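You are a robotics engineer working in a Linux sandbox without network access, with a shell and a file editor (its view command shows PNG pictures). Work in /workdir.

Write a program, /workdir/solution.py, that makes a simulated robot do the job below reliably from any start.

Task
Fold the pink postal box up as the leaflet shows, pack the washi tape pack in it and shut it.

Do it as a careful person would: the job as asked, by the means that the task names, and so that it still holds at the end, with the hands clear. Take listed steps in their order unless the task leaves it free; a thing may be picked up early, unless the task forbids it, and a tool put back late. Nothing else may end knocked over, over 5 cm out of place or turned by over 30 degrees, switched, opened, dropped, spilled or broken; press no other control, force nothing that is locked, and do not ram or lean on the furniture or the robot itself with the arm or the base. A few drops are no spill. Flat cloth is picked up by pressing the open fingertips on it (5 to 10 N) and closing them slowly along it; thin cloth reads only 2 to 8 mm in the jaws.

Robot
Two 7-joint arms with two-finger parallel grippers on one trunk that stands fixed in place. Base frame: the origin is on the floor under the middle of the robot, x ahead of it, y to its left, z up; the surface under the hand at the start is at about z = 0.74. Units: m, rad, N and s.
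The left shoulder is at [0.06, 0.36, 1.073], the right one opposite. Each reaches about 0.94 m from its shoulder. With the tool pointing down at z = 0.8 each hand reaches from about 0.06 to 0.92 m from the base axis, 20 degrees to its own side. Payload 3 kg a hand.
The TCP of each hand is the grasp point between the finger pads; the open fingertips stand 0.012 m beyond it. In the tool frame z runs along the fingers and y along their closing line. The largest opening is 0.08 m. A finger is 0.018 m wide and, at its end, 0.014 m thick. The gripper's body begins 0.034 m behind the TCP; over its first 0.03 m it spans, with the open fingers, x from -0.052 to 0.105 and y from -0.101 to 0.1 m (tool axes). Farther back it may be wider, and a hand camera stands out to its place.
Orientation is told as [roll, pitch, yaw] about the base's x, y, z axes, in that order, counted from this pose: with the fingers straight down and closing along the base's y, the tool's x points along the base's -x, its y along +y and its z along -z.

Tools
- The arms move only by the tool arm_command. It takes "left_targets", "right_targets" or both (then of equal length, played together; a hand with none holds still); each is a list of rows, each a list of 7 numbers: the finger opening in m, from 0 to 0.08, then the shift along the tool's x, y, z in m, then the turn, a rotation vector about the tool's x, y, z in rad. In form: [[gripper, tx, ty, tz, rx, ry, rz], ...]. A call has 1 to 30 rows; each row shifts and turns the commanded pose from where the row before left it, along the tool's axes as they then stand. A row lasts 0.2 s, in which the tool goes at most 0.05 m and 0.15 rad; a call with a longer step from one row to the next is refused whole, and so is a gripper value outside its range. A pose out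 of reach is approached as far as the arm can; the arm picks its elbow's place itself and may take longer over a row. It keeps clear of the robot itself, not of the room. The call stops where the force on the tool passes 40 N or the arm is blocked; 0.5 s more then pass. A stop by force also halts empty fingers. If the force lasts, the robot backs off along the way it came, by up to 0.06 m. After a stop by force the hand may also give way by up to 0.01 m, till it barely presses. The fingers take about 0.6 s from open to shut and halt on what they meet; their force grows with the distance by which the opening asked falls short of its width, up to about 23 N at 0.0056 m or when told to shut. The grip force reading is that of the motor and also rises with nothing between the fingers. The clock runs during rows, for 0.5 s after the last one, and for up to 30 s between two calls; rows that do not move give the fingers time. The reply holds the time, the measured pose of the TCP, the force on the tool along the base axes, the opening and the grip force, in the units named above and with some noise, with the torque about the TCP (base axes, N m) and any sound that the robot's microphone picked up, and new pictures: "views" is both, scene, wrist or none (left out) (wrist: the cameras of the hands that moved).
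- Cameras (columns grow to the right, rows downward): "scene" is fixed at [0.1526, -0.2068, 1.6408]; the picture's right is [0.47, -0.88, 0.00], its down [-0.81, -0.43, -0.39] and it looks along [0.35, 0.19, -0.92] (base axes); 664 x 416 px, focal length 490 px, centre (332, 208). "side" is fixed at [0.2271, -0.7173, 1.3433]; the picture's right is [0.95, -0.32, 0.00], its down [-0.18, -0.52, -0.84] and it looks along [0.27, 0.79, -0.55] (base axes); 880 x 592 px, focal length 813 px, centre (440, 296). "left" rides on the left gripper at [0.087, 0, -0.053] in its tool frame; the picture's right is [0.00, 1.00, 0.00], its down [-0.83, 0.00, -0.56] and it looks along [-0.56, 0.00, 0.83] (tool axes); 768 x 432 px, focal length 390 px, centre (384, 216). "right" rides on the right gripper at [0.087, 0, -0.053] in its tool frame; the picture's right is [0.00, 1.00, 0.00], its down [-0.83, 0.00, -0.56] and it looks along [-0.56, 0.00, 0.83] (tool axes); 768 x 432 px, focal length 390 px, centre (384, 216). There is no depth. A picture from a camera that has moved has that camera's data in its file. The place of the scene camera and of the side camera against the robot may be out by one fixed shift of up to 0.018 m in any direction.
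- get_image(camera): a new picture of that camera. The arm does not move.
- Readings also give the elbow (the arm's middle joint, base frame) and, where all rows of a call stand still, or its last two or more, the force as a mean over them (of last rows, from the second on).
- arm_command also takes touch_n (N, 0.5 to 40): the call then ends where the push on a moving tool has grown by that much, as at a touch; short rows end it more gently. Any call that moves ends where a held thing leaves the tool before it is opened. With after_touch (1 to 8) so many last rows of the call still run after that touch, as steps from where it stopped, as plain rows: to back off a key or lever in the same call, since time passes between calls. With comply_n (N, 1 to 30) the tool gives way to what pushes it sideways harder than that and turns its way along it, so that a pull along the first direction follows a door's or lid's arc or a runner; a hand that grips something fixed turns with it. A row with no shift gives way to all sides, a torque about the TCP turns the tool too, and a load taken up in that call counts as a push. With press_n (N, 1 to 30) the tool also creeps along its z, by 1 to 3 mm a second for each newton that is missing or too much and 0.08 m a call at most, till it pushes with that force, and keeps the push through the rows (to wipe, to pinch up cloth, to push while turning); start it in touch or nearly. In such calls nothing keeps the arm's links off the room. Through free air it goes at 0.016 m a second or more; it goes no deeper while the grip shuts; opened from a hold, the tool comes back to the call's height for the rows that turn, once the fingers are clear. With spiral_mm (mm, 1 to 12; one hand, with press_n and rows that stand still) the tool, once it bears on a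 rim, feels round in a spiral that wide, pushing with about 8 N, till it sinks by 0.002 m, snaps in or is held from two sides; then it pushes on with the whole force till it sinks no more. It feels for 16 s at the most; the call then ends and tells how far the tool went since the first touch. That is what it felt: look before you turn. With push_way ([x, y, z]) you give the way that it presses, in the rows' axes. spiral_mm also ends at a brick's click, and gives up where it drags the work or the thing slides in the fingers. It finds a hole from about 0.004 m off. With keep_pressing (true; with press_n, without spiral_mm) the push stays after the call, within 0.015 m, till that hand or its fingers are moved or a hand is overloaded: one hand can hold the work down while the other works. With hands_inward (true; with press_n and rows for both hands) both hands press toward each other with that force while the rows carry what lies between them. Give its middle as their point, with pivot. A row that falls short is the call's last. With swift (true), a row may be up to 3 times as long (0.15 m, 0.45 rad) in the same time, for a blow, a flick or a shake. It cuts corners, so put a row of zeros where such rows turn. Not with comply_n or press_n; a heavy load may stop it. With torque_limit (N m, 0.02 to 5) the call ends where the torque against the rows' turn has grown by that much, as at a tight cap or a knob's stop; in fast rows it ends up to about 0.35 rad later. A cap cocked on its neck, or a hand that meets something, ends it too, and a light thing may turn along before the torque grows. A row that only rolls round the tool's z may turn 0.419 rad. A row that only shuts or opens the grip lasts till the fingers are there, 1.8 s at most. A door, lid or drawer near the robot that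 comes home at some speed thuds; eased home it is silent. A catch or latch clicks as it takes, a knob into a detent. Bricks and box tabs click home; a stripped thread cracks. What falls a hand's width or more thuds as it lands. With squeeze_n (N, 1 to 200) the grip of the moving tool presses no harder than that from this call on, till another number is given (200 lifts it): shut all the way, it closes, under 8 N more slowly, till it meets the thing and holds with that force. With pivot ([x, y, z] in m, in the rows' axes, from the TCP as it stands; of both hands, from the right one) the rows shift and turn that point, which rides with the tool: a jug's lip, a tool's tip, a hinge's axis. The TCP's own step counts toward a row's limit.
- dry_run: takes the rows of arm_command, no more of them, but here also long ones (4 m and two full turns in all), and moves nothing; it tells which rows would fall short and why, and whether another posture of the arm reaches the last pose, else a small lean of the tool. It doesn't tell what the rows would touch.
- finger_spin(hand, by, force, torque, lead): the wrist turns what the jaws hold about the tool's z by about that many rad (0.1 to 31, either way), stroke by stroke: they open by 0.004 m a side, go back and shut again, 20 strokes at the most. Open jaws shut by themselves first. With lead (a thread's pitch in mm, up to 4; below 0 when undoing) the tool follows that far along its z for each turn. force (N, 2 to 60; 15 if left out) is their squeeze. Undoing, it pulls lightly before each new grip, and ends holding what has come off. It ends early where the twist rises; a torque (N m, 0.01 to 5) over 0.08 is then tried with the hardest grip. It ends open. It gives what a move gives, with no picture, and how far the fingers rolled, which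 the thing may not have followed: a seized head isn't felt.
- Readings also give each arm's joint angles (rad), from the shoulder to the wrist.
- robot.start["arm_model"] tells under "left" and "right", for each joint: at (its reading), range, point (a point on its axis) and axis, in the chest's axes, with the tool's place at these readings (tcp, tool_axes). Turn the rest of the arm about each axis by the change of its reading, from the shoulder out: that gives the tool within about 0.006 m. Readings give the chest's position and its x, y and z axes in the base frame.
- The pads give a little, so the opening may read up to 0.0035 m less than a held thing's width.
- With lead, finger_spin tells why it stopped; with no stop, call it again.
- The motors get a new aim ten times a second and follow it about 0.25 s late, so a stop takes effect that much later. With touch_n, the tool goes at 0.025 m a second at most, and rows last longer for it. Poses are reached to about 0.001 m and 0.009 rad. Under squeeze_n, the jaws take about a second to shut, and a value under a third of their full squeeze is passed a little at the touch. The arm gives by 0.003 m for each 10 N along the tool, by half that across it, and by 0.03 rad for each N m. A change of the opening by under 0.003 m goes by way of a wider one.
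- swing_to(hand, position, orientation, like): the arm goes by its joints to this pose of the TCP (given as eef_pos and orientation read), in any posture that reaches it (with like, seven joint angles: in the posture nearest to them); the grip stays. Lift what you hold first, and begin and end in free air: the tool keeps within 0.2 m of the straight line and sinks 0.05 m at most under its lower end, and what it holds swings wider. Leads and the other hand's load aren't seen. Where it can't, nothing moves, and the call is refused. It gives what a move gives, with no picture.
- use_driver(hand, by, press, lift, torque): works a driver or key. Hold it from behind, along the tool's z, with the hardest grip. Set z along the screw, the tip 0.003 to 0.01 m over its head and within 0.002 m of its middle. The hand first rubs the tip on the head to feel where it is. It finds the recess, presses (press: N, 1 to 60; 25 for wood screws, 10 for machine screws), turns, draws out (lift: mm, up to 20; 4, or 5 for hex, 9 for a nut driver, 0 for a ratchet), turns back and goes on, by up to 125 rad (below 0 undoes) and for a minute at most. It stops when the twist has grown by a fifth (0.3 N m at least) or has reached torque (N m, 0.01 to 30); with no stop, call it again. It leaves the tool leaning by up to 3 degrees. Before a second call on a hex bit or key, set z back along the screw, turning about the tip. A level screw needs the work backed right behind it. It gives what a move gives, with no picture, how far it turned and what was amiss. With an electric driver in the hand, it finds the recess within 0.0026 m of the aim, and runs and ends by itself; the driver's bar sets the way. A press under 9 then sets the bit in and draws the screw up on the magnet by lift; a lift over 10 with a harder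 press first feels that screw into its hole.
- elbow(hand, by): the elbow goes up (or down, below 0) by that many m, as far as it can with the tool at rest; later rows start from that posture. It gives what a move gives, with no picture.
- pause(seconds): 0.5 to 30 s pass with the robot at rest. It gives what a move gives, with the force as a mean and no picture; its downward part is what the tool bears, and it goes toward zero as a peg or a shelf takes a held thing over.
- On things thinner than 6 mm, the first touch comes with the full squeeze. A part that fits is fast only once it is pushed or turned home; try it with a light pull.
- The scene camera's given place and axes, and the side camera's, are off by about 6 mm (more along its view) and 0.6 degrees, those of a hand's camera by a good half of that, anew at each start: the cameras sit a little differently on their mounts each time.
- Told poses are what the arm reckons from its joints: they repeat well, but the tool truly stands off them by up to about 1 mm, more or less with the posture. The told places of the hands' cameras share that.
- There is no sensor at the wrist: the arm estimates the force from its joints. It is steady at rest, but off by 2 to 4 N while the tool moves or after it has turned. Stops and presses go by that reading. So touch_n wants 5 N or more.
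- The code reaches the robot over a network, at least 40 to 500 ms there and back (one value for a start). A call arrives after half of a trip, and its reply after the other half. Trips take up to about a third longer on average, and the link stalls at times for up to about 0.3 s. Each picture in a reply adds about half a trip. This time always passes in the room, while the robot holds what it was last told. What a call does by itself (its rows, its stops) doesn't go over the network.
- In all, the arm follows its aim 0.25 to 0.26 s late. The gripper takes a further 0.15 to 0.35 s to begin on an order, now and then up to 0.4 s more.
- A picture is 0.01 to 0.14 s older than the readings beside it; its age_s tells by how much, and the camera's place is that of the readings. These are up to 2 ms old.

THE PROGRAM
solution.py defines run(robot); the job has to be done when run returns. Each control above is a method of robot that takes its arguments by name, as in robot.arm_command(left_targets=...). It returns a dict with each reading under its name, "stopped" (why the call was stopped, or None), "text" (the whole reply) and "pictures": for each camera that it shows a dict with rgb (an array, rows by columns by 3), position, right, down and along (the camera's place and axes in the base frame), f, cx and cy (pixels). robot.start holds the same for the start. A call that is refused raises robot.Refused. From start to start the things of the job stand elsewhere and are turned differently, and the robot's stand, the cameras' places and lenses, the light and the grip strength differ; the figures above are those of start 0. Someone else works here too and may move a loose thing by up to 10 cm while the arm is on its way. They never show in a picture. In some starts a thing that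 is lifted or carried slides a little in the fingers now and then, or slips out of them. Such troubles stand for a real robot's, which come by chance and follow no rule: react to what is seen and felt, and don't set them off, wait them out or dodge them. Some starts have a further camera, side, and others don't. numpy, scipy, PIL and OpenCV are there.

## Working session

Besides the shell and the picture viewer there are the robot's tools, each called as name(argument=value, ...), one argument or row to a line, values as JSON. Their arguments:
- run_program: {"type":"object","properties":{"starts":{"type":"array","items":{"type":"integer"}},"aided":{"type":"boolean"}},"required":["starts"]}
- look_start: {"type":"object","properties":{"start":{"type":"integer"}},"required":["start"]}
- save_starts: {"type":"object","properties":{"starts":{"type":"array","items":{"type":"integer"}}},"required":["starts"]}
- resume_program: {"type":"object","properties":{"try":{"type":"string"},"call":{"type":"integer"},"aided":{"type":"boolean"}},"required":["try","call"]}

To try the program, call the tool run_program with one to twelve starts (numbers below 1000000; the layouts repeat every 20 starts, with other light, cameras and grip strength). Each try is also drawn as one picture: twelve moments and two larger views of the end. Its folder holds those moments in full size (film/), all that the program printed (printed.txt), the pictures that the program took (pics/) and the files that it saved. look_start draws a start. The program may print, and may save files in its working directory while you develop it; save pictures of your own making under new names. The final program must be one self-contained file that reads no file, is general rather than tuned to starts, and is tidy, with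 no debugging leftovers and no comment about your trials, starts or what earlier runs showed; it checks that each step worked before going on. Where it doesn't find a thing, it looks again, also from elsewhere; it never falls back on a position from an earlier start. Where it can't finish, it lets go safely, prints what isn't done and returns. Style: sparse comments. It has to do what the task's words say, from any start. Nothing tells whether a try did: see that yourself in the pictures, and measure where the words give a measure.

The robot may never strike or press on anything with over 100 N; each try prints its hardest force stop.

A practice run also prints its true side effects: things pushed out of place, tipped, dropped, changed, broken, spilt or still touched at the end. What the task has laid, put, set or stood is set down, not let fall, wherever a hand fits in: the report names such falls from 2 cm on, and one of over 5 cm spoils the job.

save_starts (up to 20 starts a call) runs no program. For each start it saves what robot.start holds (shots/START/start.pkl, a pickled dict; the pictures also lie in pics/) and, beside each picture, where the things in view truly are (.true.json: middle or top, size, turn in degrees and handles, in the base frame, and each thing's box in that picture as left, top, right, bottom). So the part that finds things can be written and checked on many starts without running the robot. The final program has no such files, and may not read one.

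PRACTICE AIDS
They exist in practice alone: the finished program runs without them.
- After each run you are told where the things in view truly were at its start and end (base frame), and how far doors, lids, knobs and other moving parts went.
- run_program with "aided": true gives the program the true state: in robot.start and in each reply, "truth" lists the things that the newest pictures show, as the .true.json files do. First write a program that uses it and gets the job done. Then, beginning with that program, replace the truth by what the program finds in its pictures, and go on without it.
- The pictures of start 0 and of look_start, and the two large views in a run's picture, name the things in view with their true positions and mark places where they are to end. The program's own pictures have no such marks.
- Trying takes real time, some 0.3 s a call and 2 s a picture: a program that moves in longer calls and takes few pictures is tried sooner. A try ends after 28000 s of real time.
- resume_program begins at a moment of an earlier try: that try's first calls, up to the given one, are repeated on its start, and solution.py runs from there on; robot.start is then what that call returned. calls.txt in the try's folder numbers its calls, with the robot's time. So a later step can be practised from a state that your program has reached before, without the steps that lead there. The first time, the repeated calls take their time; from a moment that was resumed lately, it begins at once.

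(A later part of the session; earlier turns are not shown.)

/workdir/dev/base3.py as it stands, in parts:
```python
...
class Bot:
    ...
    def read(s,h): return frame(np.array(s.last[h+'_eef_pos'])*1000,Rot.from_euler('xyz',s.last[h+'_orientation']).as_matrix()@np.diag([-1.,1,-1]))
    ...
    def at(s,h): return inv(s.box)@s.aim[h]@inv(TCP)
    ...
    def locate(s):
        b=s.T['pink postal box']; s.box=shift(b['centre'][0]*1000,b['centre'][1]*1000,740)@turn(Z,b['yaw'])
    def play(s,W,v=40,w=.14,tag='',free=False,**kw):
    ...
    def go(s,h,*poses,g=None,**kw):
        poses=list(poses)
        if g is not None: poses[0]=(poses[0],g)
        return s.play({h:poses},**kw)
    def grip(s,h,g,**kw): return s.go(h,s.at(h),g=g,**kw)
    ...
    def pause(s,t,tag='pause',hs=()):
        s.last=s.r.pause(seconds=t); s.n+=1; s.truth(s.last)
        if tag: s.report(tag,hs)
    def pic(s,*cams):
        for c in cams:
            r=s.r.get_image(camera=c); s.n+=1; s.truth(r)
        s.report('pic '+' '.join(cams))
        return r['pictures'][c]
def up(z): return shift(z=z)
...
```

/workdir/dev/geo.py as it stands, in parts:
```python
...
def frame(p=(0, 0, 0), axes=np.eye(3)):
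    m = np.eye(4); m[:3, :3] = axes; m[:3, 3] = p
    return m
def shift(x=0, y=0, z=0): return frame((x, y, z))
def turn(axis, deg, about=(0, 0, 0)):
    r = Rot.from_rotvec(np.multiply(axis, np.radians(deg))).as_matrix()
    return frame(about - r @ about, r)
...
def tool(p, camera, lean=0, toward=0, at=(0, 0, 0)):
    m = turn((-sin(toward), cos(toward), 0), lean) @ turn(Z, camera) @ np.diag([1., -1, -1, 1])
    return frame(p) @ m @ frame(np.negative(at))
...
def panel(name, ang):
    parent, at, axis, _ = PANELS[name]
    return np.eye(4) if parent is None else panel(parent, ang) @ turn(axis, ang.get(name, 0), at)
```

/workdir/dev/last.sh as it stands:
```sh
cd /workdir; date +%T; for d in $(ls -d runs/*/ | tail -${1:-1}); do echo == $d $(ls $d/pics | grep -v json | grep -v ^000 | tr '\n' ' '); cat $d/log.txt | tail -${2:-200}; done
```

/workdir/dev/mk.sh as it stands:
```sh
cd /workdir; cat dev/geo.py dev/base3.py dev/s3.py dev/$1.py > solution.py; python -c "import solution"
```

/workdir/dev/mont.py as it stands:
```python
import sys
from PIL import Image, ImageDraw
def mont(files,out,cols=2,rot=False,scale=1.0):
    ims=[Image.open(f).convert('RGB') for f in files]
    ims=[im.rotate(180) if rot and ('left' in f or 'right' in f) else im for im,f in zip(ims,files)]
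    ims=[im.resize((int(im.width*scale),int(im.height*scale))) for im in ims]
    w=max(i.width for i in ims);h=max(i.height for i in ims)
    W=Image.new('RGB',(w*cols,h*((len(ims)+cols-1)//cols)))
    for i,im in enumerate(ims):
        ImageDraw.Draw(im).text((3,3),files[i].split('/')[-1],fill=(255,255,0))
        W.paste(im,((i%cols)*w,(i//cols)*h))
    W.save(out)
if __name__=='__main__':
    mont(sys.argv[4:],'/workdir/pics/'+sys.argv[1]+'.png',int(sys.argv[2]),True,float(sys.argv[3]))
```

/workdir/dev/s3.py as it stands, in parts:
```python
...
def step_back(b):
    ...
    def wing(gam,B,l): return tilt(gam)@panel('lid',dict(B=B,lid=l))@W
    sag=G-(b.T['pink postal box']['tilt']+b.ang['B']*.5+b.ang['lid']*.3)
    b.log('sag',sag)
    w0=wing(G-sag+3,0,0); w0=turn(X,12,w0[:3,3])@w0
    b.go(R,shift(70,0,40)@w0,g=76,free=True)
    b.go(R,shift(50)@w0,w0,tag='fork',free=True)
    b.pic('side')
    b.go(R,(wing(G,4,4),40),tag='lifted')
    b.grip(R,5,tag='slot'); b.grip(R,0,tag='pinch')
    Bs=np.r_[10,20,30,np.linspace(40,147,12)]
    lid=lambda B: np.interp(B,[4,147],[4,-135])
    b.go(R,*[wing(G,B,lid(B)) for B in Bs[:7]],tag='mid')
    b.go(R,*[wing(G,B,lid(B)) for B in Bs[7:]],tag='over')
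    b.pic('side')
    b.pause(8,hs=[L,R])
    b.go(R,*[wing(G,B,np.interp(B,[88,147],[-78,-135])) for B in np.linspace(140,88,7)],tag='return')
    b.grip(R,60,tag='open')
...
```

```bash
cd /workdir && for r in 014 015 016; do echo == $r; cut -c1-170 runs/${r}_*/log.txt | head -28; done
```

```text
== 014
[4] obs l[-130.8 -70. 68.8] e[ 0.1 -0. -0.2] F[ 1.1 2. -0.8] g80.0 |box[0. 0. 1.] -75/0
[8] pic left |box[0. 0. 1.] -75/0
[10] low r[ 40.5 -65.4 6.3] e[0.4 0.2 0.5] F[ 3.6 -0.1 -1.3] g76.0 |box[0. 0. 1.] -75/0
[13] push r[ 40.1 -61. 1.6] e[ 0.1 -0.4 0.7] F[ 5. -0.4 1.4] g76.0 |box[-0. 2. 1.] -75/0
[17] press r[ 40. -60.8 1.3] e[-0. -0.4 7.3] F[ 7.7 -6. 19. ] g75.9 |box[-0. 2. 1.] -75/0
torque [608.6 416.7 440. ]
[22] squeeze r[ 40. -60.7 1.3] e[-0. -0.3 7.3] F[ 7.4 -6.1 18.7] g75.7 |box[-0. 2. 1.] -75/0
[24] lift r[ 39.8 -55.7 7.8] e[0. 0. 0.] F[ 3.3 -0.4 -1.2] g57.8 |box[-1. 3. 1.] -75/0 !!stopped in row 6 (right hand): the force on the tool passed its limit at 40 N (th
[27] failed r[ 39.8 -57.6 31.8] e[-0.2 0.4 -0.6] F[ 3.8 -0.2 -2.3] g22.8 |box[-1. 5. 1.] -75/0
[29] low r[ 39.8 -64.6 5.4] e[-0.1 0.5 -0. ] F[ 3.9 -0.3 -2. ] g76.2 |box[0. 0. 1.] -75/0
[33] push r[ 39.4 -62.4 1.6] e[-0.6 -1.8 0.7] F[ 4.2 -2.7 3.4] g76.6 |box[0. 0. 1.] -75/0
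[36] press r[ 39.9 -60.5 1.4] e[-0.1 -0.1 7.4] F[ 6.1 -6.6 18.1] g76.4 |box[-0. 2. 1.] -75/0
torque [419.  250.1 560. ]
[42] squeeze r[ 39.8 -60.3 1.4] e[-0.2 0.1 7.4] F[ 6. -6.8 18.6] g76.0 |box[-0. 2. 1.] -75/0
[44] lift r[ 39.5 -53.8 12.3] e[-0.5 2.4 3.6] F[2.8 3.1 0.8] g51.7 |box[0. 0. 1.] -75/0 F=1
[45] failed r[ 39.5 -58.6 32.1] e[-0.5 -0.7 -0.3] F[ 3.7 -0.5 -2.4] g35.8 |box[-1. -3. 1.] -76/0 F=1
[47] low r[ 39.3 -66.2 5.2] e[-0.5 -0.4 -0.1] F[ 4.4 -1. -2.2] g75.6 |box[0. 0. 1.] -76/0 F=1
[51] push r[ 39.4 -60.7 1.8] e[-0.6 -0.2 0.9] F[ 2.6 -1.3 -0.7] g75.6 |box[0. 2. 1.] -75/0
[54] press r[ 39.5 -60.6 1.3] e[-0.5 -0.2 7.3] F[ 4.3 -2.7 18.7] g75.5 |box[0. 2. 1.] -75/0
torque [531.  228.3 750. ]
[60] squeeze r[ 39.3 -61.2 1.3] e[-0.7 -0.8 7.3] F[ 5.5 -5.9 17.6] g73.3 |box[-0. 2. 1.] -75/0
[63] lift r[ 39.5 -57.7 8.6] e[-0.5 -1.3 -0.2] F[ 2.5 0.4 -1.7] g7.9 |box[-0. -5. 1.] -76/0
[64] failed r[ 39.4 -58.8 33. ] e[-0.6 -0.9 0.6] F[ 3.1 0.1 -2.5] g0.0 |box[-0. -5. 1.] -76/0
[67] low r[ 40.1 -66. 5.6] e[ 0.1 -0.3 0.1] F[ 3.2 -0.2 -2.6] g76.0 |box[0. 0. 1.] -76/0
[70] push r[ 39.9 -63.1 1.6] e[-0. -2.5 0.7] F[ 3. -1.9 5.3] g76.5 |box[-1. 0. 1.] -76/0
[74] press r[ 39.7 -62.4 1.3] e[-0.3 -2. 7.7] F[ 7.2 -5.7 26.5] g75.9 |box[-1. 1. 1.] -76/0
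torque [327.2 361.6 680. ]
[75] squeeze r[ 38.3 -60.9 2.2] e[0. 0. 0.] F[ 1.7 -0.7 -0.1] g74.8 |box[-0. 4. 1.] -75/0 F=1 !!stopped in row 1 (right hand): the force on the tool passed its limit at 4
== 015
[7] press r[ 9.9 18.1 8. ] e[-0.1 -0.1 -2.4] F[ 1.9 -6.2 15.1] g80.0 |box[0. 0. 1.] -102/0
[11] pic left |box[0. 0. 1.] -102/0
[14] low l[ -25.7 -112.4 2. ] e[-0.5 0.2 -0.3] F[ 0.8 1.2 -0.2] g0.0 |box[0. 0. 1.] -102/0
[16] rest l[ -25.9 -112.2 0.1] e[-0.9 0.5 1.1] F[-0.4 -0.1 2.5] g0.0 |box[0. 0. 1.] -102/0
[18] stop l[ -24.9 -109.3 0.3] e[0. 0. 0.] F[ 0.3 -0.8 -0.6] g12.9 |box[-0. 1. 1.] -102/0 !!stopped in row 8 (left hand): the force on the tool passed its limit at 40 N (
[18] v-100 l[ -24.9 -109.3 0.3] e[0. 0. 0.] F[ 0.3 -0.8 -0.6] g12.9 r[ 9.7 18.6 8.1] e[0. 0. 0.] F[ 0. -1.5 2.8] g80.0 |box[-0. 1. 1.] -102/0 !!stopped in row 8 (left han
[20] v-98 l[ -24.8 -108.8 0.3] e[ 0.2 -2.1 1.3] F[ 1.2 -4.1 2.9] g0.0 r[ 9.7 18.4 8.1] e[ 0. -0.2 0. ] F[ 0.9 -1.7 2.6] g80.0 |box[1. 1. 1.] -102/0
[22] v-96 l[ -24.7 -105.9 0.4] e[ 0.3 -1.2 1.4] F[ 2.8 -2.6 3.3] g0.0 r[ 9.6 18.4 8.1] e[-0.1 -0.2 0. ] F[-0. -1.3 2.4] g80.0 |box[0. 4. 1.] -102/0
[23] v-94 l[ -25.6 -104.4 0.2] e[-0.6 -1.7 1.2] F[ 2.1 -1.8 3.6] g0.0 r[ 9.7 18.4 8.1] e[ 0. -0.2 0. ] F[ 0.2 -1.2 2. ] g80.0 |box[-0. 6. 1.] -103/0
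[25] v-92 l[ -25.1 -102.3 0.2] e[-0.1 -1.6 1.2] F[ 1.6 -3.4 3.4] g0.0 r[ 9.7 18.4 8.1] e[ 0. -0.2 0. ] F[-0.4 0.3 2.6] g80.0 |box[1. 7. 1.] -102/0
[27] v-90 l[ -24.8 -100.2 0.2] e[ 0.2 -1.5 1.2] F[ 2.2 -5. 4.4] g0.0 r[ 9.7 18.4 8.1] e[ 0. -0.2 0. ] F[-0.3 -0.9 4.8] g80.0 |box[0. 9. 1.] -103/0
[31] low l[ -24.7 -112.9 2. ] e[ 0.2 -0.1 -0.3] F[ 1.7 -2.6 -0.2] g0.0 |box[0. 0. 1.] -103/0
[35] in l[ -24.8 -108.2 0.2] e[ 0.2 -2. 1.2] F[-1.2 -5.6 6.3] g0.0 |box[-0. 2. 1.] -103/0
[37] top15 l[ -24.4 -104.4 10.8] e[ 0.7 0.3 -0.6] F[ 2. -0.7 -0.5] g0.0 |box[0. 4. 1.] -103/0
[39] top30 l[ -24.2 -100.6 21.8] e[ 0.8 -0.3 -0.2] F[ 1.6 -2.3 -0.3] g0.0 |box[0. 4. 1.] -103/0
[41] top45 l[-24.5 -93. 30.7] e[ 0.5 0.3 -0.4] F[ 1.9 -1.3 -0.1] g0.0 |box[0. 4. 1.] -103/0
[42] back l[ -24.3 -118.8 32.1] e[ 0.7 -0.1 0.1] F[ 1.3 -0.5 1. ] g0.0 |box[0. 4. 1.] -103/0
[48] a90 l[-23.8 -61.5 32.5] e[ 1.2 -0.5 -0.1] F[ 1.5 -1.7 -1. ] g0.0 |box[0. 4. 1.] -103/0
[59] pause l[-24.1 -61.5 32.4] e[ 0.9 -0.4 -0.2] F[ 0.5 0.2 -1.2] g0.0 |box[0. 4. 1.] -103/0
[62] back l[-24.7 -93.6 14.8] e[ 0.3 -0.3 0.1] F[ 0.8 -0.5 -0.8] g0.0 |box[-1. 4. 1.] -103/0
[66] top110 l[-24.4 -48.9 31.1] e[ 0.6 -0.3 0.2] F[ 1.8 0.6 -0.9] g0.0 |box[-1. 4. 1.] -103/0
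[68] pause l[-24.8 -49. 30.7] e[ 0.2 -0.4 -0.2] F[ 0.9 -0.6 -0.5] g0.0 r[9.5 9.3 8.1] e[ 0. -0.2 0. ] F[-0.2 -2. 3.4] g80.0 |box[-1. 4. 1.] -103/0
[72] back l[-24.1 -93.9 15.2] e[ 0.9 -0.6 0.4] F[ 1.2 -0.4 -0.1] g0.0 |box[-1. 5. 1.] -103/0
[77] top130 l[-24.4 -38.1 24.8] e[ 0.6 -0.3 -0.3] F[1.4 0.5 0.9] g0.0 |box[-1. 5. 1.] -103/0
[79] pause l[-24.5 -38.2 24.8] e[ 0.5 -0.3 -0.3] F[1.4 0.7 0.6] g0.0 r[9.4 9.3 8.1] e[-0.1 -0.2 0. ] F[ 1.1 -2.5 3. ] g80.0 |box[-1. 5. 1.] -103/0
[84] back l[-24.5 -93.9 14.7] e[ 0.5 -0.6 -0.1] F[-0.2 0.5 1.5] g0.0 |box[-1. 6. 1.] -103/0
[90] top150 l[-23.9 -30.5 15.9] e[ 1.1 -0.7 -0.3] F[2.3 0.4 1. ] g0.0 |box[-2. 6. 1.] -103/0
[90] pic side left |box[-2. 6. 1.] -103/0
== 016
[10] stop r[251.7 18.8 0.5] e[0. 0. 0.] F[-0.8 -0.4 -0.4] g14.1 |box[0. 0. 1.] -102/0 !!stopped in row 30 (right hand): the force on the tool passed its limit at 40 N (th
[16] stop r[242.7 -8. 0.2] e[0. 0. 0.] F[ 0. -0.1 -0.9] g0.0 |box[0. 0. 1.] -102/0 !!stopped in row 8 (right hand): the force on the tool passed its limit at 40 N (the re
[22] stop r[254.7 49.6 0.3] e[0. 0. 0.] F[ 0.8 -0.3 2.3] g0.0 |box[0. 0. 1.] -102/0 !!stopped in row 17 (right hand): the force on the tool passed its limit at 40 N (the 
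[27] stop r[251.6 35.1 0.4] e[0. 0. 0.] F[-0.4 -1.3 0. ] g0.0 |box[0. 0. 1.] -102/0 !!stopped in row 13 (right hand): the force on the tool passed its limit at 40 N (the 
[32] stop r[250.9 49.4 0. ] e[0. 0. 0.] F[ 1.1 -1.2 3.3] g0.0 |box[0. 0. 1.] -102/0 !!stopped in row 13 (right hand): the force on the tool passed its limit at 40 N (the 
## 0 0 0.0005 -1 STOP30 g14 | STOP8 g0 | STOP17 g0 | STOP13 g0 | STOP13 g0
[36] stop r[254.9 -7.9 0.9] e[0. 0. 0.] F[0.2 0.9 0.3] g0.0 |box[0. 0. 1.] -102/0 !!stopped in row 5 (right hand): the force on the tool passed its limit at 40 N (the rea
[42] stop r[255.8 -2.2 0.7] e[0. 0. 0.] F[ 0.5 -1.8 0.4] g0.0 |box[0. 0. 1.] -102/0 !!stopped in row 12 (right hand): the force on the tool passed its limit at 44 N (the 
[47] stop r[253.3 6. 0.4] e[0. 0. 0.] F[ 2. -0.7 0. ] g0.0 |box[0. 0. 1.] -102/0 !!stopped in row 12 (right hand): the force on the tool passed its limit at 40 N (the rea
[52] stop r[255.7 26.8 0.3] e[0. 0. 0.] F[1.1 0. 0.9] g0.0 |box[0. 0. 1.] -102/0 !!stopped in row 12 (right hand): the force on the tool passed its limit at 40 N (the rea
[56] stop r[246.8 16.4 0.3] e[0. 0. 0.] F[ 0.8 0.3 -0.6] g0.0 |box[0. 0. 1.] -102/0 !!stopped in row 6 (right hand): the force on the tool passed its limit at 40 N (the r
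## 0 0 0.002 -2 STOP5 g0 | STOP12 g0 | STOP12 g0 | STOP12 g0 | STOP6 g0
[62] stop r[242.3 3.6 0.5] e[0. 0. 0.] F[ 1.2 -0.7 0.6] g0.0 |box[0. 0. 1.] -102/0 !!stopped in row 20 (right hand): the force on the tool passed its limit at 40 N (the r
[68] stop r[253.4 35.2 0.7] e[0. 0. 0.] F[ 0.1 -0.5 -0.8] g0.0 |box[0. 0. 1.] -102/0 !!stopped in row 19 (right hand): the force on the tool passed its limit at 40 N (the
[74] stop r[251.1 16. 0.7] e[0. 0. 0.] F[ 0.5 -0.5 -1.2] g0.0 |box[0. 0. 1.] -102/0 !!stopped in row 15 (right hand): the force on the tool passed its limit at 40 N (the 
[80] stop r[258.3 53. 0.5] e[0. 0. 0.] F[0.5 0.6 0.2] g0.0 |box[0. 0. 1.] -102/0 !!stopped in row 16 (right hand): the force on the tool passed its limit at 40 N (the rea
[87] stop r[253.1 37.1 0.6] e[0. 0. 0.] F[ 0.5 0. -0.2] g0.0 |box[0. 0. 1.] -102/0 !!stopped in row 23 (right hand): the force on the tool passed its limit at 40 N (the r
## 0 2 0.0005 -1 STOP20 g0 | STOP19 g0 | STOP15 g0 | STOP16 g0 | STOP23 g0
[92] stop r[252.7 19.1 0.4] e[0. 0. 0.] F[ 0.3 -1.3 0.1] g0.0 |box[0. 0. 1.] -102/0 !!stopped in row 13 (right hand): the force on the tool passed its limit at 40 N (the 
[97] stop r[244.7 36.7 0.5] e[0. 0. 0.] F[0.3 0.5 3.8] g0.0 |box[0. 0. 1.] -102/0 !!stopped in row 11 (right hand): the force on the tool passed its limit at 40 N (the re
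[102] stop r[249.9 12.1 0.6] e[0. 0. 0.] F[ 1.2 0.1 -0.4] g0.2 |box[0. 0. 1.] -102/0 !!stopped in row 12 (right hand): the force on the tool passed its limit at 40 N (the
[107] stop r[249.5 47.5 0.7] e[0. 0. 0.] F[ 0.6 -0.2 -0.8] g0.0 |box[0. 0. 1.] -102/0 !!stopped in row 12 (right hand): the force on the tool passed its limit at 40 N (th
[112] stop r[256.5 15.7 0.4] e[0. 0. 0.] F[0.2 0.6 1.3] g0.0 |box[0. 0. 1.] -102/0 !!stopped in row 11 (right hand): the force on the tool passed its limit at 40 N (the r
## 0 2 0.002 -2 STOP13 g0 | STOP11 g0 | STOP12 g0 | STOP12 g0 | STOP11 g0
[116] stop r[251.3 9.8 1.3] e[0. 0. 0.] F[ 0.5 -0.2 4.5] g0.0 |box[0. 0. 1.] -102/0 !!stopped in row 8 (right hand): the force on the tool passed its limit at 40 N (the r
[122] stop r[251. 13.8 1.5] e[0. 0. 0.] F[ 1.6 -0.6 0.1] g0.0 |box[0. 0. 1.] -102/0 !!stopped in row 16 (right hand): the force on the tool passed its limit at 40 N (the 
[128] stop r[247.9 48.6 1.4] e[0. 0. 0.] F[ 1.1 -0.7 2.5] g0.0 |box[0. 0. 1.] -102/0 !!stopped in row 19 (right hand): the force on the tool passed its limit at 40 N (the
[134] stop r[245.1 31. 1.4] e[0. 0. 0.] F[ 0.9 -0.6 0.5] g0.0 |box[0. 0. 1.] -102/0 !!stopped in row 15 (right hand): the force on the tool passed its limit at 40 N (the 
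```

```bash
cd /workdir && sed -n 26,36p runs/022_start16/calls.txt | cut -c1-120; cat > dev/e24.py <<'EOF'
def run(robot):
    b=Bot(robot)
    b.pic('scene'); b.locate()
    b.go(R,tool((220,80,150),-45),free=True)
    b.pic('scene')
    step_back(b)
EOF
sh dev/mk.sh e24
```

```text
26 56.2 s arm_command
27 57.6 s arm_command
28 57.7 s get_image
29 61.8 s arm_command
30 62.6 s arm_command
31 63.4 s arm_command
32 66.8 s arm_command
33 66.9 s get_image
34 68.8 s arm_command
35 70.4 s pause
36 77.0 s arm_command
```

```bash
cd /workdir && sed -n 18,26p runs/022_start16/calls.txt | cut -c1-120
```

```text
18 35.2 s arm_command
19 43.8 s pause
20 45.9 s arm_command
21 47.9 s arm_command
22 49.7 s arm_command
23 51.5 s arm_command
24 53.3 s arm_command
25 54.5 s arm_command
26 56.2 s arm_command
```

resume_program(
  try="022_start16",
  call=22,
  aided=true,
)

```text
start 16: the program ran to its end; ended at 89 s after 26 calls; force stops 2, the hardest at 40 N; side effects: post box front is still touched; picture: runs/024_start16/film.png
truly, at the start (base frame, m): pink postal box middle [0.359, -0.101, 0.741], turned -94.0 degrees; washi tape pack middle [0.578, 0.098, 0.75], turned 55.0 degrees; pink postal box inside top [0.363, -0.101, 0.742], turned -94.0 degrees; pink postal box right back ear middle [0.427, -0.218, 0.741], turned to 0.0 degrees (shut 90.0, open 0.0); pink postal box right lid wing middle [0.507, -0.212, 0.741], turned to 0.0 degrees (shut 90.0, open 0.0); leaflet middle [0.784, -0.115, 0.873], turned -90.0 degrees; pink postal box right inner wall middle [0.347, -0.267, 0.741], turned to 0.0 degrees (shut 90.0, open 0.0); pink postal box right wall top middle [0.349, -0.242, 0.741], turned to 0.0 degrees (shut 90.0, open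 0.0); letter peg middle [0.475, -0.5, 0.767], turned -90.0 degrees; pink postal box left lid wing middle [0.522, -0.013, 0.741], turned to 0.0 degrees (shut 90.0, open 0.0); pink postal box right outer wall middle [0.351, -0.215, 0.741], turned to 0.0 degrees (shut 90.0, open 0.0); letter peg middle [0.42, -0.5, 0.767], turned -90.0 degrees; letter peg middle [0.53, -0.5, 0.767], turned -90.0 degrees; letter rack middle [0.475, -0.5, 0.75], turned -90.0 degrees; pink postal box lid middle [0.513, -0.112, 0.741], turned to -0.0 degrees (shut 90.0, open 0.0); pink postal box back wall middle [0.437, -0.106, 0.741], turned to -0.0 degrees (shut 90.0, open 0.0)
truly, at the end (base frame, m): pink postal box middle [0.362, -0.101, 0.741], turned -95.0 degrees; washi tape pack middle [0.578, 0.098, 0.75], turned 55.0 degrees; pink postal box inside top [0.366, -0.101, 0.742], turned -95.0 degrees; pink postal box front wall middle [0.309, -0.096, 0.765], turned to 89.9 degrees (shut 90.0, open 0.0); pink postal box left outer wall middle [0.373, 0.014, 0.741], turned to 0.1 degrees (shut 90.0, open 0.0); pink postal box left wall top middle [0.375, 0.04, 0.741], turned to -0.0 degrees (shut 90.0, open 0.0); pink postal box back wall middle [0.44, -0.108, 0.741], turned to -0.0 degrees (shut 90.0, open 0.0); pink postal box right front ear middle [0.297, -0.207, 0.763], turned to -5.3 degrees (shut 90.0, open 0.0); pink postal box left inner wall middle [0.378, 0.066, 0.741], turned to -0.0 degrees (shut 90.0, open 0.0); pink postal box left back ear middle [0.448, 0.003, 0.741], turned to 0.2 degrees (shut 90.0, open 0.0); pink postal box right outer wall middle [0.352, -0.215, 0.741], turned to 0.3 degrees (shut 90.0, open 0.0); pink postal box right wall top middle [0.349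, -0.242, 0.741], turned to -0.0 degrees (shut 90.0, open 0.0); pink postal box right inner wall middle [0.347, -0.267, 0.741], turned to -0.0 degrees (shut 90.0, open 0.0); pink postal box right back ear middle [0.428, -0.219, 0.741], turned to 0.3 degrees (shut 90.0, open 0.0); pink postal box right lid wing middle [0.509, -0.215, 0.741], turned to 0.3 degrees (shut 90.0, open 0.0); pink postal box lid middle [0.516, -0.115, 0.741], turned to 0.1 degrees (shut 90.0, open 0.0)
truly, parts that move: pink postal box right back ear turns from 90 (shut) to 0 (open) degrees: 0 at the start, 0 to 0.3 on the way, 0.3 at the end; pink postal box right lid wing turns from 90 (shut) to 0 (open) degrees: 0 at the start, 0 to 0.3 on the way, 0.3 at the end; pink postal box right inner wall turns from 90 (shut) to 0 (open) degrees: 0 at the start, 0 to 0 on the way, -0 at the end; pink postal box right wall top turns from 90 (shut) to 0 (open) degrees: 0 at the start, 0 to 0 on the way, -0 at the end; pink postal box left lid wing turns from 90 (shut) to 0 (open) degrees: 0 at the start, 0 to 0 on the way, -0 at the end; pink postal box right outer wall turns from 90 (shut) to 0 (open) degrees: 0 at the start, 0 to 0.3 on the way, 0.3 at the end; pink postal box lid turns from 90 (shut) to 0 (open) degrees: -0 at the start, -0.1 to 0.3 on the way, 0.1 at the end; pink postal box back wall turns from 90 (shut) to 0 (open) degrees: -0 at the start, -0 to 0.1 on the way, -0 at the end
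```

```bash
cd /workdir && sh dev/last.sh
```

```text
01:03:28
== runs/024_start16/ 032_scene.png 034_scene.png 040_scene.png 041_side.png 044_side.png 052_side.png 061_scene.png 062_side.png
[1:50] pic scene |box[363 -100 741] -95/0 F=86 lfe=-5 rfe=-5
[3:52] pic scene |box[0 0 1] 0/0
[6:56] grab l[-31 -53 28] e[-0.8 0.3 0.1] F[0 -1 -1] g1.9 |box[0 0 1] 0/0 F=90
[7:58] tilt l[-30 -67 27] e[-0.5 0.3 0.2] F[-1 -0 -0] g1.9 |box[-0 1 3] 0/1 F=60
[9:58] pic scene side |box[1 0 2] 0/1
sag 28.98
[10:62] stop r[177 152 71] e[0 0 0] F[4 -1 12] g76.0 |box[1 1 2] 0/1 !!stopped in row 10 (right hand): the force on the tool passed its limit at 40 N (the readings are from after the stop); the command
[11:62] fork r[179 154 71] e[0 0 0] F[2 -2 -1] g76.0 |box[-0 1 2] 0/1 !!stopped in row 2 (right hand): the force on the tool passed its limit at 40 N (the readings are from after the stop); the commande
[12:62] pic side |box[0 0 2] 0/1 !!stopped in row 2 (right hand): the force on the tool passed its limit at 40 N (the readings are from after the stop); the commande
[13:64] lifted r[102 128 123] e[0.5 -0.9 0.7] F[2 -0 -3] g39.9 |box[1 1 2] 0/1
[14:65] slot r[102 128 123] e[0.3 -1.2 1 ] F[1 -1 -3] g4.1 |box[1 0 2] 0/1
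[15:66] pinch r[102 128 123] e[0.3 -1.2 1 ] F[1 -1 -3] g0.0 |box[1 0 2] 0/1
[16:68] mid r[103 80 146] e[0.9 -0.3 1.4] F[0 -0 -3] g0.0 |box[1 0 2] 0/1
[17:70] over r[103 38 103] e[0.7 -0.8 1.2] F[1 -0 -3] g0.0 |box[1 0 2] 0/1
[18:70] pic side |box[1 0 2] 0/1
[19:79] pause l[-30 -67 26] e[0.1 -0.1 0 ] F[-0 -2 -1] g1.9 r[103 38 103] e[0.8 -0.7 1.4] F[1 0 -3] g0.0 |box[1 0 2] 0/1
[20:81] return r[103 65 140] e[1.2 -0.9 0.6] F[2 -0 -2] g0.0 |box[1 0 2] 0/1
[21:83] open r[103 65 141] e[1.1 -0.6 1.2] F[0 -0 -3] g60.2 |box[1 0 2] 0/1
[23:86] down l[-30 -54 29] e[0.2 -0.3 0.9] F[1 -1 2] g1.9 |box[1 0 1] 0/0 F=90
[26:89] pic scene side |box[1 -1 1] 0/0
```

```bash
cd /workdir && python - <<'EOF'
s=open('dev/s3.py').read()
a=s.index("    G=30\n"); e=s.index("    b.grip(R,5,tag='slot')")
s=s[:a]+'''    G=30
    b.go(L,*[up(a/2)@tilt(a)@g for a in np.linspace(0,36,7)],tag='tilt')
    out=25
    W=frame((103,165,1))@turn(X,-90)@tool((0,0,0),0,out,0)
    def wing(gam,B,l): return tilt(gam)@panel('lid',dict(B=B,lid=l))@W
    fork=lambda v,z,back=33,out=0: frame((104,v,z))@turn(X,-back)@tool((0,0,0),0,out,0,(0,-35,0))
    b.go(R,fork(202,90),g=70,free=True)
    b.go(R,fork(202,12),fork(180,12),tag='fork',free=True)
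    b.pic('side')
    w=wing(G,2,2); end=turn(X,8,w[:3,3])@w@shift(y=34)
    b.play({R:[fork(170,40,40,5),end],L:[up(12)@tilt(34)@g,tilt(G)@g]},tag='lifted')
    b.pic('side')
    w=wing(G,4,4)
    b.go(R,*[(w@shift(y=k/2-1),k) for k in (70,55,40,25,12,5)],v=8,tag='closing')
'''+s[e:]
open('dev/s3.py','w').write(s)
EOF
sh dev/mk.sh e24
```

```text
(no output)
```

resume_program(
  try="022_start16",
  call=22,
  aided=true,
)

```text
start 16: the program ran to its end; ended at 90 s after 26 calls; force stops 0; side effects: post box front is still touched; picture: runs/025_start16/film.png
truly, at the start (base frame, m): pink postal box middle [0.359, -0.101, 0.741], turned -94.0 degrees; washi tape pack middle [0.578, 0.098, 0.75], turned 55.0 degrees; pink postal box inside top [0.363, -0.101, 0.742], turned -94.0 degrees; pink postal box right back ear middle [0.427, -0.218, 0.741], turned to 0.0 degrees (shut 90.0, open 0.0); pink postal box right lid wing middle [0.507, -0.212, 0.741], turned to 0.0 degrees (shut 90.0, open 0.0); leaflet middle [0.784, -0.115, 0.873], turned -90.0 degrees; pink postal box right inner wall middle [0.347, -0.267, 0.741], turned to 0.0 degrees (shut 90.0, open 0.0); pink postal box right wall top middle [0.349, -0.242, 0.741], turned to 0.0 degrees (shut 90.0, open 0.0); letter peg middle [0.475, -0.5, 0.767], turned -90.0 degrees; pink postal box left lid wing middle [0.522, -0.013, 0.741], turned to 0.0 degrees (shut 90.0, open 0.0); pink postal box right outer wall middle [0.351, -0.215, 0.741], turned to 0.0 degrees (shut 90.0, open 0.0); letter peg middle [0.42, -0.5, 0.767], turned -90.0 degrees; letter peg middle [0.53, -0.5, 0.767], turned -90.0 degrees; letter rack middle [0.475, -0.5, 0.75], turned -90.0 degrees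; pink postal box lid middle [0.513, -0.112, 0.741], turned to -0.0 degrees (shut 90.0, open 0.0); pink postal box back wall middle [0.437, -0.106, 0.741], turned to -0.0 degrees (shut 90.0, open 0.0)
truly, at the end (base frame, m): pink postal box middle [0.363, -0.1, 0.741], turned -95.0 degrees; washi tape pack middle [0.578, 0.098, 0.75], turned 55.0 degrees; pink postal box inside top [0.367, -0.1, 0.742], turned -95.0 degrees; pink postal box front wall middle [0.31, -0.095, 0.765], turned to 89.7 degrees (shut 90.0, open 0.0); pink postal box left front ear middle [0.317, 0.016, 0.763], turned to -5.3 degrees (shut 90.0, open 0.0); pink postal box left outer wall middle [0.373, 0.015, 0.741], turned to 0.3 degrees (shut 90.0, open 0.0); pink postal box left wall top middle [0.375, 0.041, 0.741], turned to -0.0 degrees (shut 90.0, open 0.0); pink postal box back wall middle [0.44, -0.107, 0.741], turned to -0.0 degrees (shut 90.0, open 0.0); pink postal box right front ear middle [0.298, -0.206, 0.763], turned to -5.3 degrees (shut 90.0, open 0.0); pink postal box left inner wall middle [0.378, 0.067, 0.741], turned to -0.0 degrees (shut 90.0, open 0.0); pink postal box left back ear middle [0.448, 0.004, 0.741], turned to 0.3 degrees (shut 90.0, open 0.0); pink postal box right outer wall middle [0.353, -0.214, 0.741], turned to 0.1 degrees (shut 90.0, open 0.0); pink postal box right wall top middle [0.351, -0.241, 0.741], turned to -0.0 degrees (shut 90.0, open 0.0); pink postal box right inner wall middle [0.348, -0.266, 0.741], turned to -0.0 degrees (shut 90.0, open 0.0); pink postal box right back ear middle [0.429, -0.218, 0.741], turned to 0.1 degrees (shut 90.0, open 0.0); pink postal box lid middle [0.516, -0.113, 0.741], turned to 0.1 degrees (shut 90.0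, open 0.0)
truly, parts that move: pink postal box right back ear turns from 90 (shut) to 0 (open) degrees: 0 at the start, 0 to 0.1 on the way, 0.1 at the end; pink postal box right lid wing turns from 90 (shut) to 0 (open) degrees: 0 at the start, -1.3 to 0.1 on the way, 0.1 at the end; pink postal box right inner wall turns from 90 (shut) to 0 (open) degrees: 0 at the start, 0 to 0 on the way, -0 at the end; pink postal box right wall top turns from 90 (shut) to 0 (open) degrees: 0 at the start, 0 to 0 on the way, -0 at the end; pink postal box left lid wing turns from 90 (shut) to 0 (open) degrees: 0 at the start, 0 to 0 on the way, 0 at the end; pink postal box right outer wall turns from 90 (shut) to 0 (open) degrees: 0 at the start, 0 to 0.1 on the way, 0.1 at the end; pink postal box lid turns from 90 (shut) to 0 (open) degrees: -0 at the start, -0.1 to 1 on the way, 0.1 at the end; pink postal box back wall turns from 90 (shut) to 0 (open) degrees: -0 at the start, -0 to 0.1 on the way, -0 at the end
```

```bash
cd /workdir && sh dev/last.sh
```

```text
01:04:56
== runs/025_start16/ 032_scene.png 034_scene.png 042_side.png 045_side.png 052_side.png 061_scene.png 062_side.png
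[1:50] pic scene |box[363 -100 741] -95/0 F=86 lfe=-5 rfe=-5
[3:52] pic scene |box[0 0 1] 0/0
[6:56] grab l[-31 -53 28] e[-0.8 0.3 0.1] F[0 -1 -1] g1.9 |box[0 0 1] 0/0 F=90
[7:58] tilt l[-31 -69 42] e[-0.8 0.1 -0.6] F[-1 -0 -1] g1.9 |box[0 0 17] 0/4 F=51
[9:62] fork r[103 151 31] e[-0.5 0.3 -0.1] F[1 1 -2] g70.0 |box[0 0 16] 0/4 tk=2
[10:62] pic side |box[0 0 16] 0/4
[11:64] lifted r[102 110 143] e[-0.6 0.5 0.3] F[1 0 -2] g70.0 l[-30 -67 27] e[-0.2 -0.4 0.5] F[-0 -2 -1] g1.9 |box[0 0 2] 0/1 F=59
[12:64] pic side |box[0 0 2] 0/1
[13:66] closing r[103 128 123] e[-0.2 0.3 -0.2] F[1 -1 -3] g5.3 |box[0 0 2] 0/1
[14:67] slot r[103 128 123] e[0.5 0.2 -0.3] F[1 -1 -2] g5.3 |box[0 0 2] 0/1
[15:68] pinch r[103 128 123] e[0.5 0.2 -0.3] F[2 -1 -2] g0.0 |box[0 0 2] 0/1
[16:70] mid r[103 81 144] e[0.3 0.7 -0.4] F[1 0 -2] g0.0 |box[0 0 2] 0/1
[17:72] over r[103 38 101] e[-0.2 -0.1 -0.7] F[1 0 -2] g0.0 |box[0 0 2] 0/1
[18:72] pic side |box[0 0 2] 0/1
[19:81] pause l[-30 -67 27] e[-0.4 0.1 0.3] F[-0 -3 -2] g1.9 r[103 39 101] e[-0.2 0 -0.5] F[1 1 -2] g0.0 |box[0 0 2] 0/1
[20:83] return r[103 66 140] e[-0.1 0.5 0.2] F[1 0 -2] g0.0 |box[0 0 2] 0/1
[21:84] open r[103 66 140] e[0.2 0.5 0 ] F[0 -1 -3] g60.2 |box[0 0 2] 0/1
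[23:88] down l[-30 -53 29] e[-0.5 0.2 1.2] F[-2 -4 3] g1.9 |box[0 0 1] 0/0 F=90
[26:90] pic scene side |box[0 0 1] 0/0
```

```bash
cd /workdir && cat > dev/s3.py <<'EOF'
FH=(0,-53.5,1); BH=(0,53.5,1)
def grab_front(b,h,u,lean=0):
    s=1 if h==R else -1; az=90-90*s
    b.locate()
    g=tool((u,-53.5,28),az,lean,az)
    b.go(h,up(60)@g,g=40,free=True)
    b.go(h,g,free=True)
    b.grip(h,0,tag='grab')
    return g
def step_back(b):
    g=grab_front(b,L,-35,12)
    stop=lambda z: frame((50,84,z))@turn(Y,20)@tool((0,0,0),90,12,90,(8.7,13,0))
    b.go(R,stop(80),g=0,free=True); b.go(R,stop(4),free=True,tag='stop')
    arc=lambda a: turn(X,-a,BH)@turn(X,a/3.2,FH)@g
    b.go(L,*[arc(a) for a in range(0,81,5)],tag='arc')
    b.pic('side')
    b.pause(3,'')
    b.go(L,*[arc(a) for a in range(75,39,-5)])
    b.go(R,shift(30,10,70)@stop(4),tool((230,130,120),30),free=True)
    b.go(L,*[arc(a) for a in range(35,-1,-5)],tag='flat')
    b.pic('side')
    G=20
    tilt=lambda a: up(1)@turn(X,a,FH)
    out=25
    W=frame((103,165,1))@turn(X,-90)@tool((0,0,0),0,out,0)
    def wing(gam,B,l): return tilt(gam)@panel('lid',dict(B=B,lid=l))@W
    fork=lambda u,v,z,back=35,out=5: frame((u,v,z))@turn(X,-back)@tool((0,0,0),0,out,0,(0,-35,0))
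    b.go(R,fork(104,205,130),g=70,free=True)
    b.go(R,fork(104,203,50),fork(104,180,24),fork(104,165,24),tag='fork',free=True)
    b.pic('side')
    w=wing(G,24,0)
    b.play({R:[fork(104,160,50,40,10),w@shift(y=34)],L:[tilt(G/3)@g,tilt(G)@g]},tag='lifted')
    b.go(R,*[(w@shift(y=k/2-1),k) for k in (70,55,40,25,12,5)],v=8,tag='closing')
    b.grip(R,0,tag='pinch')
    b.pic('side')
    Bs=np.linspace(30,147,14)
    lid=lambda B: np.interp(B,[24,147],[0,-130])
    b.go(R,*[wing(G,B,lid(B)) for B in Bs[:7]],tag='mid')
    b.go(R,*[wing(G,B,lid(B)) for B in Bs[7:]],tag='over')
    b.pic('side')
    b.pause(8,hs=[L,R])
    b.go(R,*[wing(G,B,np.interp(B,[88,147],[-76,-130])) for B in np.linspace(140,88,7)],tag='return')
    b.grip(R,60,tag='open')
    b.go(R,shift(80)@b.at(R),free=True)
    b.go(L,*[tilt(a)@g for a in np.linspace(G,0,7)],g,tag='down')
    b.go(R,tool((220,80,150),-45),free=True)
    b.pic('scene','side')
EOF
sh dev/mk.sh e24
```

```text
(no output)
```

resume_program(
  try="022_start16",
  call=22,
  aided=true,
)

```text
start 16: the program ran to its end; ended at 104 s after 33 calls; force stops 0; side effects: post box front is still touched; picture: runs/026_start16/film.png
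truly, at the start (base frame, m): pink postal box middle [0.359, -0.101, 0.741], turned -94.0 degrees; washi tape pack middle [0.578, 0.098, 0.75], turned 55.0 degrees; pink postal box inside top [0.363, -0.101, 0.742], turned -94.0 degrees; pink postal box right back ear middle [0.427, -0.218, 0.741], turned to 0.0 degrees (shut 90.0, open 0.0); pink postal box right lid wing middle [0.507, -0.212, 0.741], turned to 0.0 degrees (shut 90.0, open 0.0); leaflet middle [0.784, -0.115, 0.873], turned -90.0 degrees; pink postal box right inner wall middle [0.347, -0.267, 0.741], turned to 0.0 degrees (shut 90.0, open 0.0); pink postal box right wall top middle [0.349, -0.242, 0.741], turned to 0.0 degrees (shut 90.0, open 0.0); letter peg middle [0.475, -0.5, 0.767], turned -90.0 degrees; pink postal box left lid wing middle [0.522, -0.013, 0.741], turned to 0.0 degrees (shut 90.0, open 0.0); pink postal box right outer wall middle [0.351, -0.215, 0.741], turned to 0.0 degrees (shut 90.0, open 0.0); letter peg middle [0.42, -0.5, 0.767], turned -90.0 degrees; letter peg middle [0.53, -0.5, 0.767], turned -90.0 degrees; letter rack middle [0.475, -0.5, 0.75], turned -90.0 degrees; pink postal box lid middle [0.513, -0.112, 0.741], turned to -0.0 degrees (shut 90.0, open 0.0); pink postal box back wall middle [0.437, -0.106, 0.741], turned to -0.0 degrees (shut 90.0, open 0.0)
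truly, at the end (base frame, m): pink postal box middle [0.366, -0.101, 0.741], turned -95.0 degrees; washi tape pack middle [0.578, 0.098, 0.75], turned 55.0 degrees; pink postal box inside top [0.37, -0.102, 0.742], turned -95.0 degrees; pink postal box front wall middle [0.313, -0.097, 0.765], turned to 89.8 degrees (shut 90.0, open 0.0); pink postal box left front ear middle [0.32, 0.014, 0.764], turned to -5.3 degrees (shut 90.0, open 0.0); pink postal box left outer wall middle [0.376, 0.013, 0.741], turned to 0.4 degrees (shut 90.0, open 0.0); pink postal box left wall top middle [0.378, 0.039, 0.742], turned to -0.0 degrees (shut 90.0, open 0.0); pink postal box back wall middle [0.443, -0.108, 0.741], turned to 0.2 degrees (shut 90.0, open 0.0); pink postal box left inner wall middle [0.38, 0.065, 0.742], turned to -0.0 degrees (shut 90.0, open 0.0); pink postal box right front ear middle [0.301, -0.208, 0.764], turned to -5.3 degrees (shut 90.0, open 0.0); pink postal box left back ear middle [0.451, 0.003, 0.741], turned to 0.4 degrees (shut 90.0, open 0.0); pink postal box right outer wall middle [0.356, -0.216, 0.741], turned to 0.1 degrees (shut 90.0, open 0.0); pink postal box right inner wall middle [0.352, -0.268, 0.741], turned to -0.0 degrees (shut 90.0, open 0.0); pink postal box right wall top middle [0.354, -0.242, 0.741], turned to -0.0 degrees (shut 90.0, open 0.0); pink postal box right back ear middle [0.432, -0.219, 0.741], turned to 0.1 degrees (shut 90.0, open 0.0); pink postal box lid middle [0.519, -0.114, 0.741], turned to 0.1 degrees (shut 90.0, open 0.0)
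truly, parts that move: pink postal box right back ear turns from 90 (shut) to 0 (open) degrees: 0 at the start, 0 to 0.1 on the way, 0.1 at the end; pink postal box right lid wing turns from 90 (shut) to 0 (open) degrees: 0 at the start, 0 to 0.1 on the way, 0.1 at the end; pink postal box right inner wall turns from 90 (shut) to 0 (open) degrees: 0 at the start, 0 to 0 on the way, -0 at the end; pink postal box right wall top turns from 90 (shut) to 0 (open) degrees: 0 at the start, 0 to 0 on the way, -0 at the end; pink postal box left lid wing turns from 90 (shut) to 0 (open) degrees: 0 at the start, 0 to 0 on the way, 0 at the end; pink postal box right outer wall turns from 90 (shut) to 0 (open) degrees: 0 at the start, 0 to 0.1 on the way, 0.1 at the end; pink postal box lid turns from 90 (shut) to 0 (open) degrees: -0 at the start, -0.1 to 10.1 on the way, 0.1 at the end; pink postal box back wall turns from 90 (shut) to 0 (open) degrees: -0 at the start, -0 to 9.6 on the way, 0.2 at the end
```

```bash
cd /workdir && sh dev/last.sh; d=$(ls -d runs/*/ | tail -1); python dev/mont.py m 3 0.6 $(ls $d/pics/*side.png | tail -6)
```

```text
01:06:33
== runs/026_start16/ 032_scene.png 034_scene.png 042_side.png 049_side.png 052_side.png 057_side.png 061_side.png 070_scene.png 071_side.png
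[1:50] pic scene |box[363 -100 741] -95/0 F=86 lfe=-5 rfe=-5
[3:52] pic scene |box[0 0 1] 0/0
[6:56] grab l[-35 -54 29] e[-0 -0.5 0.4] F[-1 -1 -2] g1.9 |box[0 -1 1] 0/0 F=90
[8:62] stop r[38 76 10] e[-0.5 0.6 0.1] F[1 3 -2] g0.0 |box[0 -1 1] 0/0
[9:64] arc l[-35 -38 71] e[0 0 0] F[ 0 -10 -4] g1.9 |box[-0 4 27] 0/20 F=88 B=10 lid=10 !!left hand out of reach, approached as far as the arm can: row 7 (row 7: the arm would meet the other arm; short by 0.009 m and 0.0
[10:64] pic side |box[-0 4 27] 0/20 !!left hand out of reach, approached as far as the arm can: row 7 (row 7: the arm would meet the other arm; short by 0.009 m and 0.0
[12:68] stop l[-35 -38 72] e[0 0 0] F[ 1 -10 -3] g1.9 |box[-0 4 27] 0/20 !!left hand out of reach, approached as far as the arm can: row 1 (row 1: the arm would meet the other arm; short by 0.02 m and 0.12
[14:73] flat l[-34 -51 29] e[0.7 2.6 1.5] F[-1 -1 0] g1.9 |box[1 2 2] 0/0 F=90 B=0
[15:73] pic side |box[1 2 1] 0/0
[17:77] fork r[104 136 43] e[0.2 -0.1 -0.5] F[1 1 -3] g69.9 |box[1 3 1] 0/0 lid=0
[18:77] pic side |box[1 3 1] 0/0
[19:78] lifted r[103 103 141] e[-0.4 -0.2 0.1] F[0 1 -3] g69.9 l[-35 -60 29] e[0 2.9 2 ] F[0 -1 -2] g1.9 |box[1 3 3] 0/1 F=70
[20:80] closing r[103 126 117] e[-0 0.3 -0.4] F[2 0 -2] g4.4 |box[1 3 3] 0/1
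[21:82] pinch r[103 127 117] e[-0 0.3 -0.4] F[1 0 -2] g0.0 |box[1 3 3] 0/1
[22:82] pic side |box[1 3 3] 0/1
[23:84] mid r[103 84 126] e[-0.5 0.2 -0.4] F[0 -0 -3] g0.0 |box[1 3 3] 0/1
[24:86] over r[103 51 87] e[0.3 0.3 -0.3] F[0 -1 -2] g0.0 |box[1 3 3] 0/1
[25:86] pic side |box[1 3 3] 0/1
[26:94] pause l[-35 -60 29] e[0.3 2.8 2 ] F[1 -1 -1] g1.9 r[103 51 88] e[0.4 0.3 -0.1] F[2 -1 -3] g0.0 |box[1 3 3] 0/1
[27:96] return r[103 86 117] e[-0.1 0 -0.6] F[2 -1 -4] g0.0 |box[1 3 3] 0/1
[28:98] open r[103 86 117] e[-0.2 0 -0.7] F[2 -1 -4] g60.2 |box[1 3 3] 0/1
[30:101] down l[-34 -50 29] e[0.9 3.2 1.5] F[-0 -0 -1] g1.9 |box[1 3 1] 0/0 F=90
[33:104] pic scene side |box[1 3 1] 0/0
```

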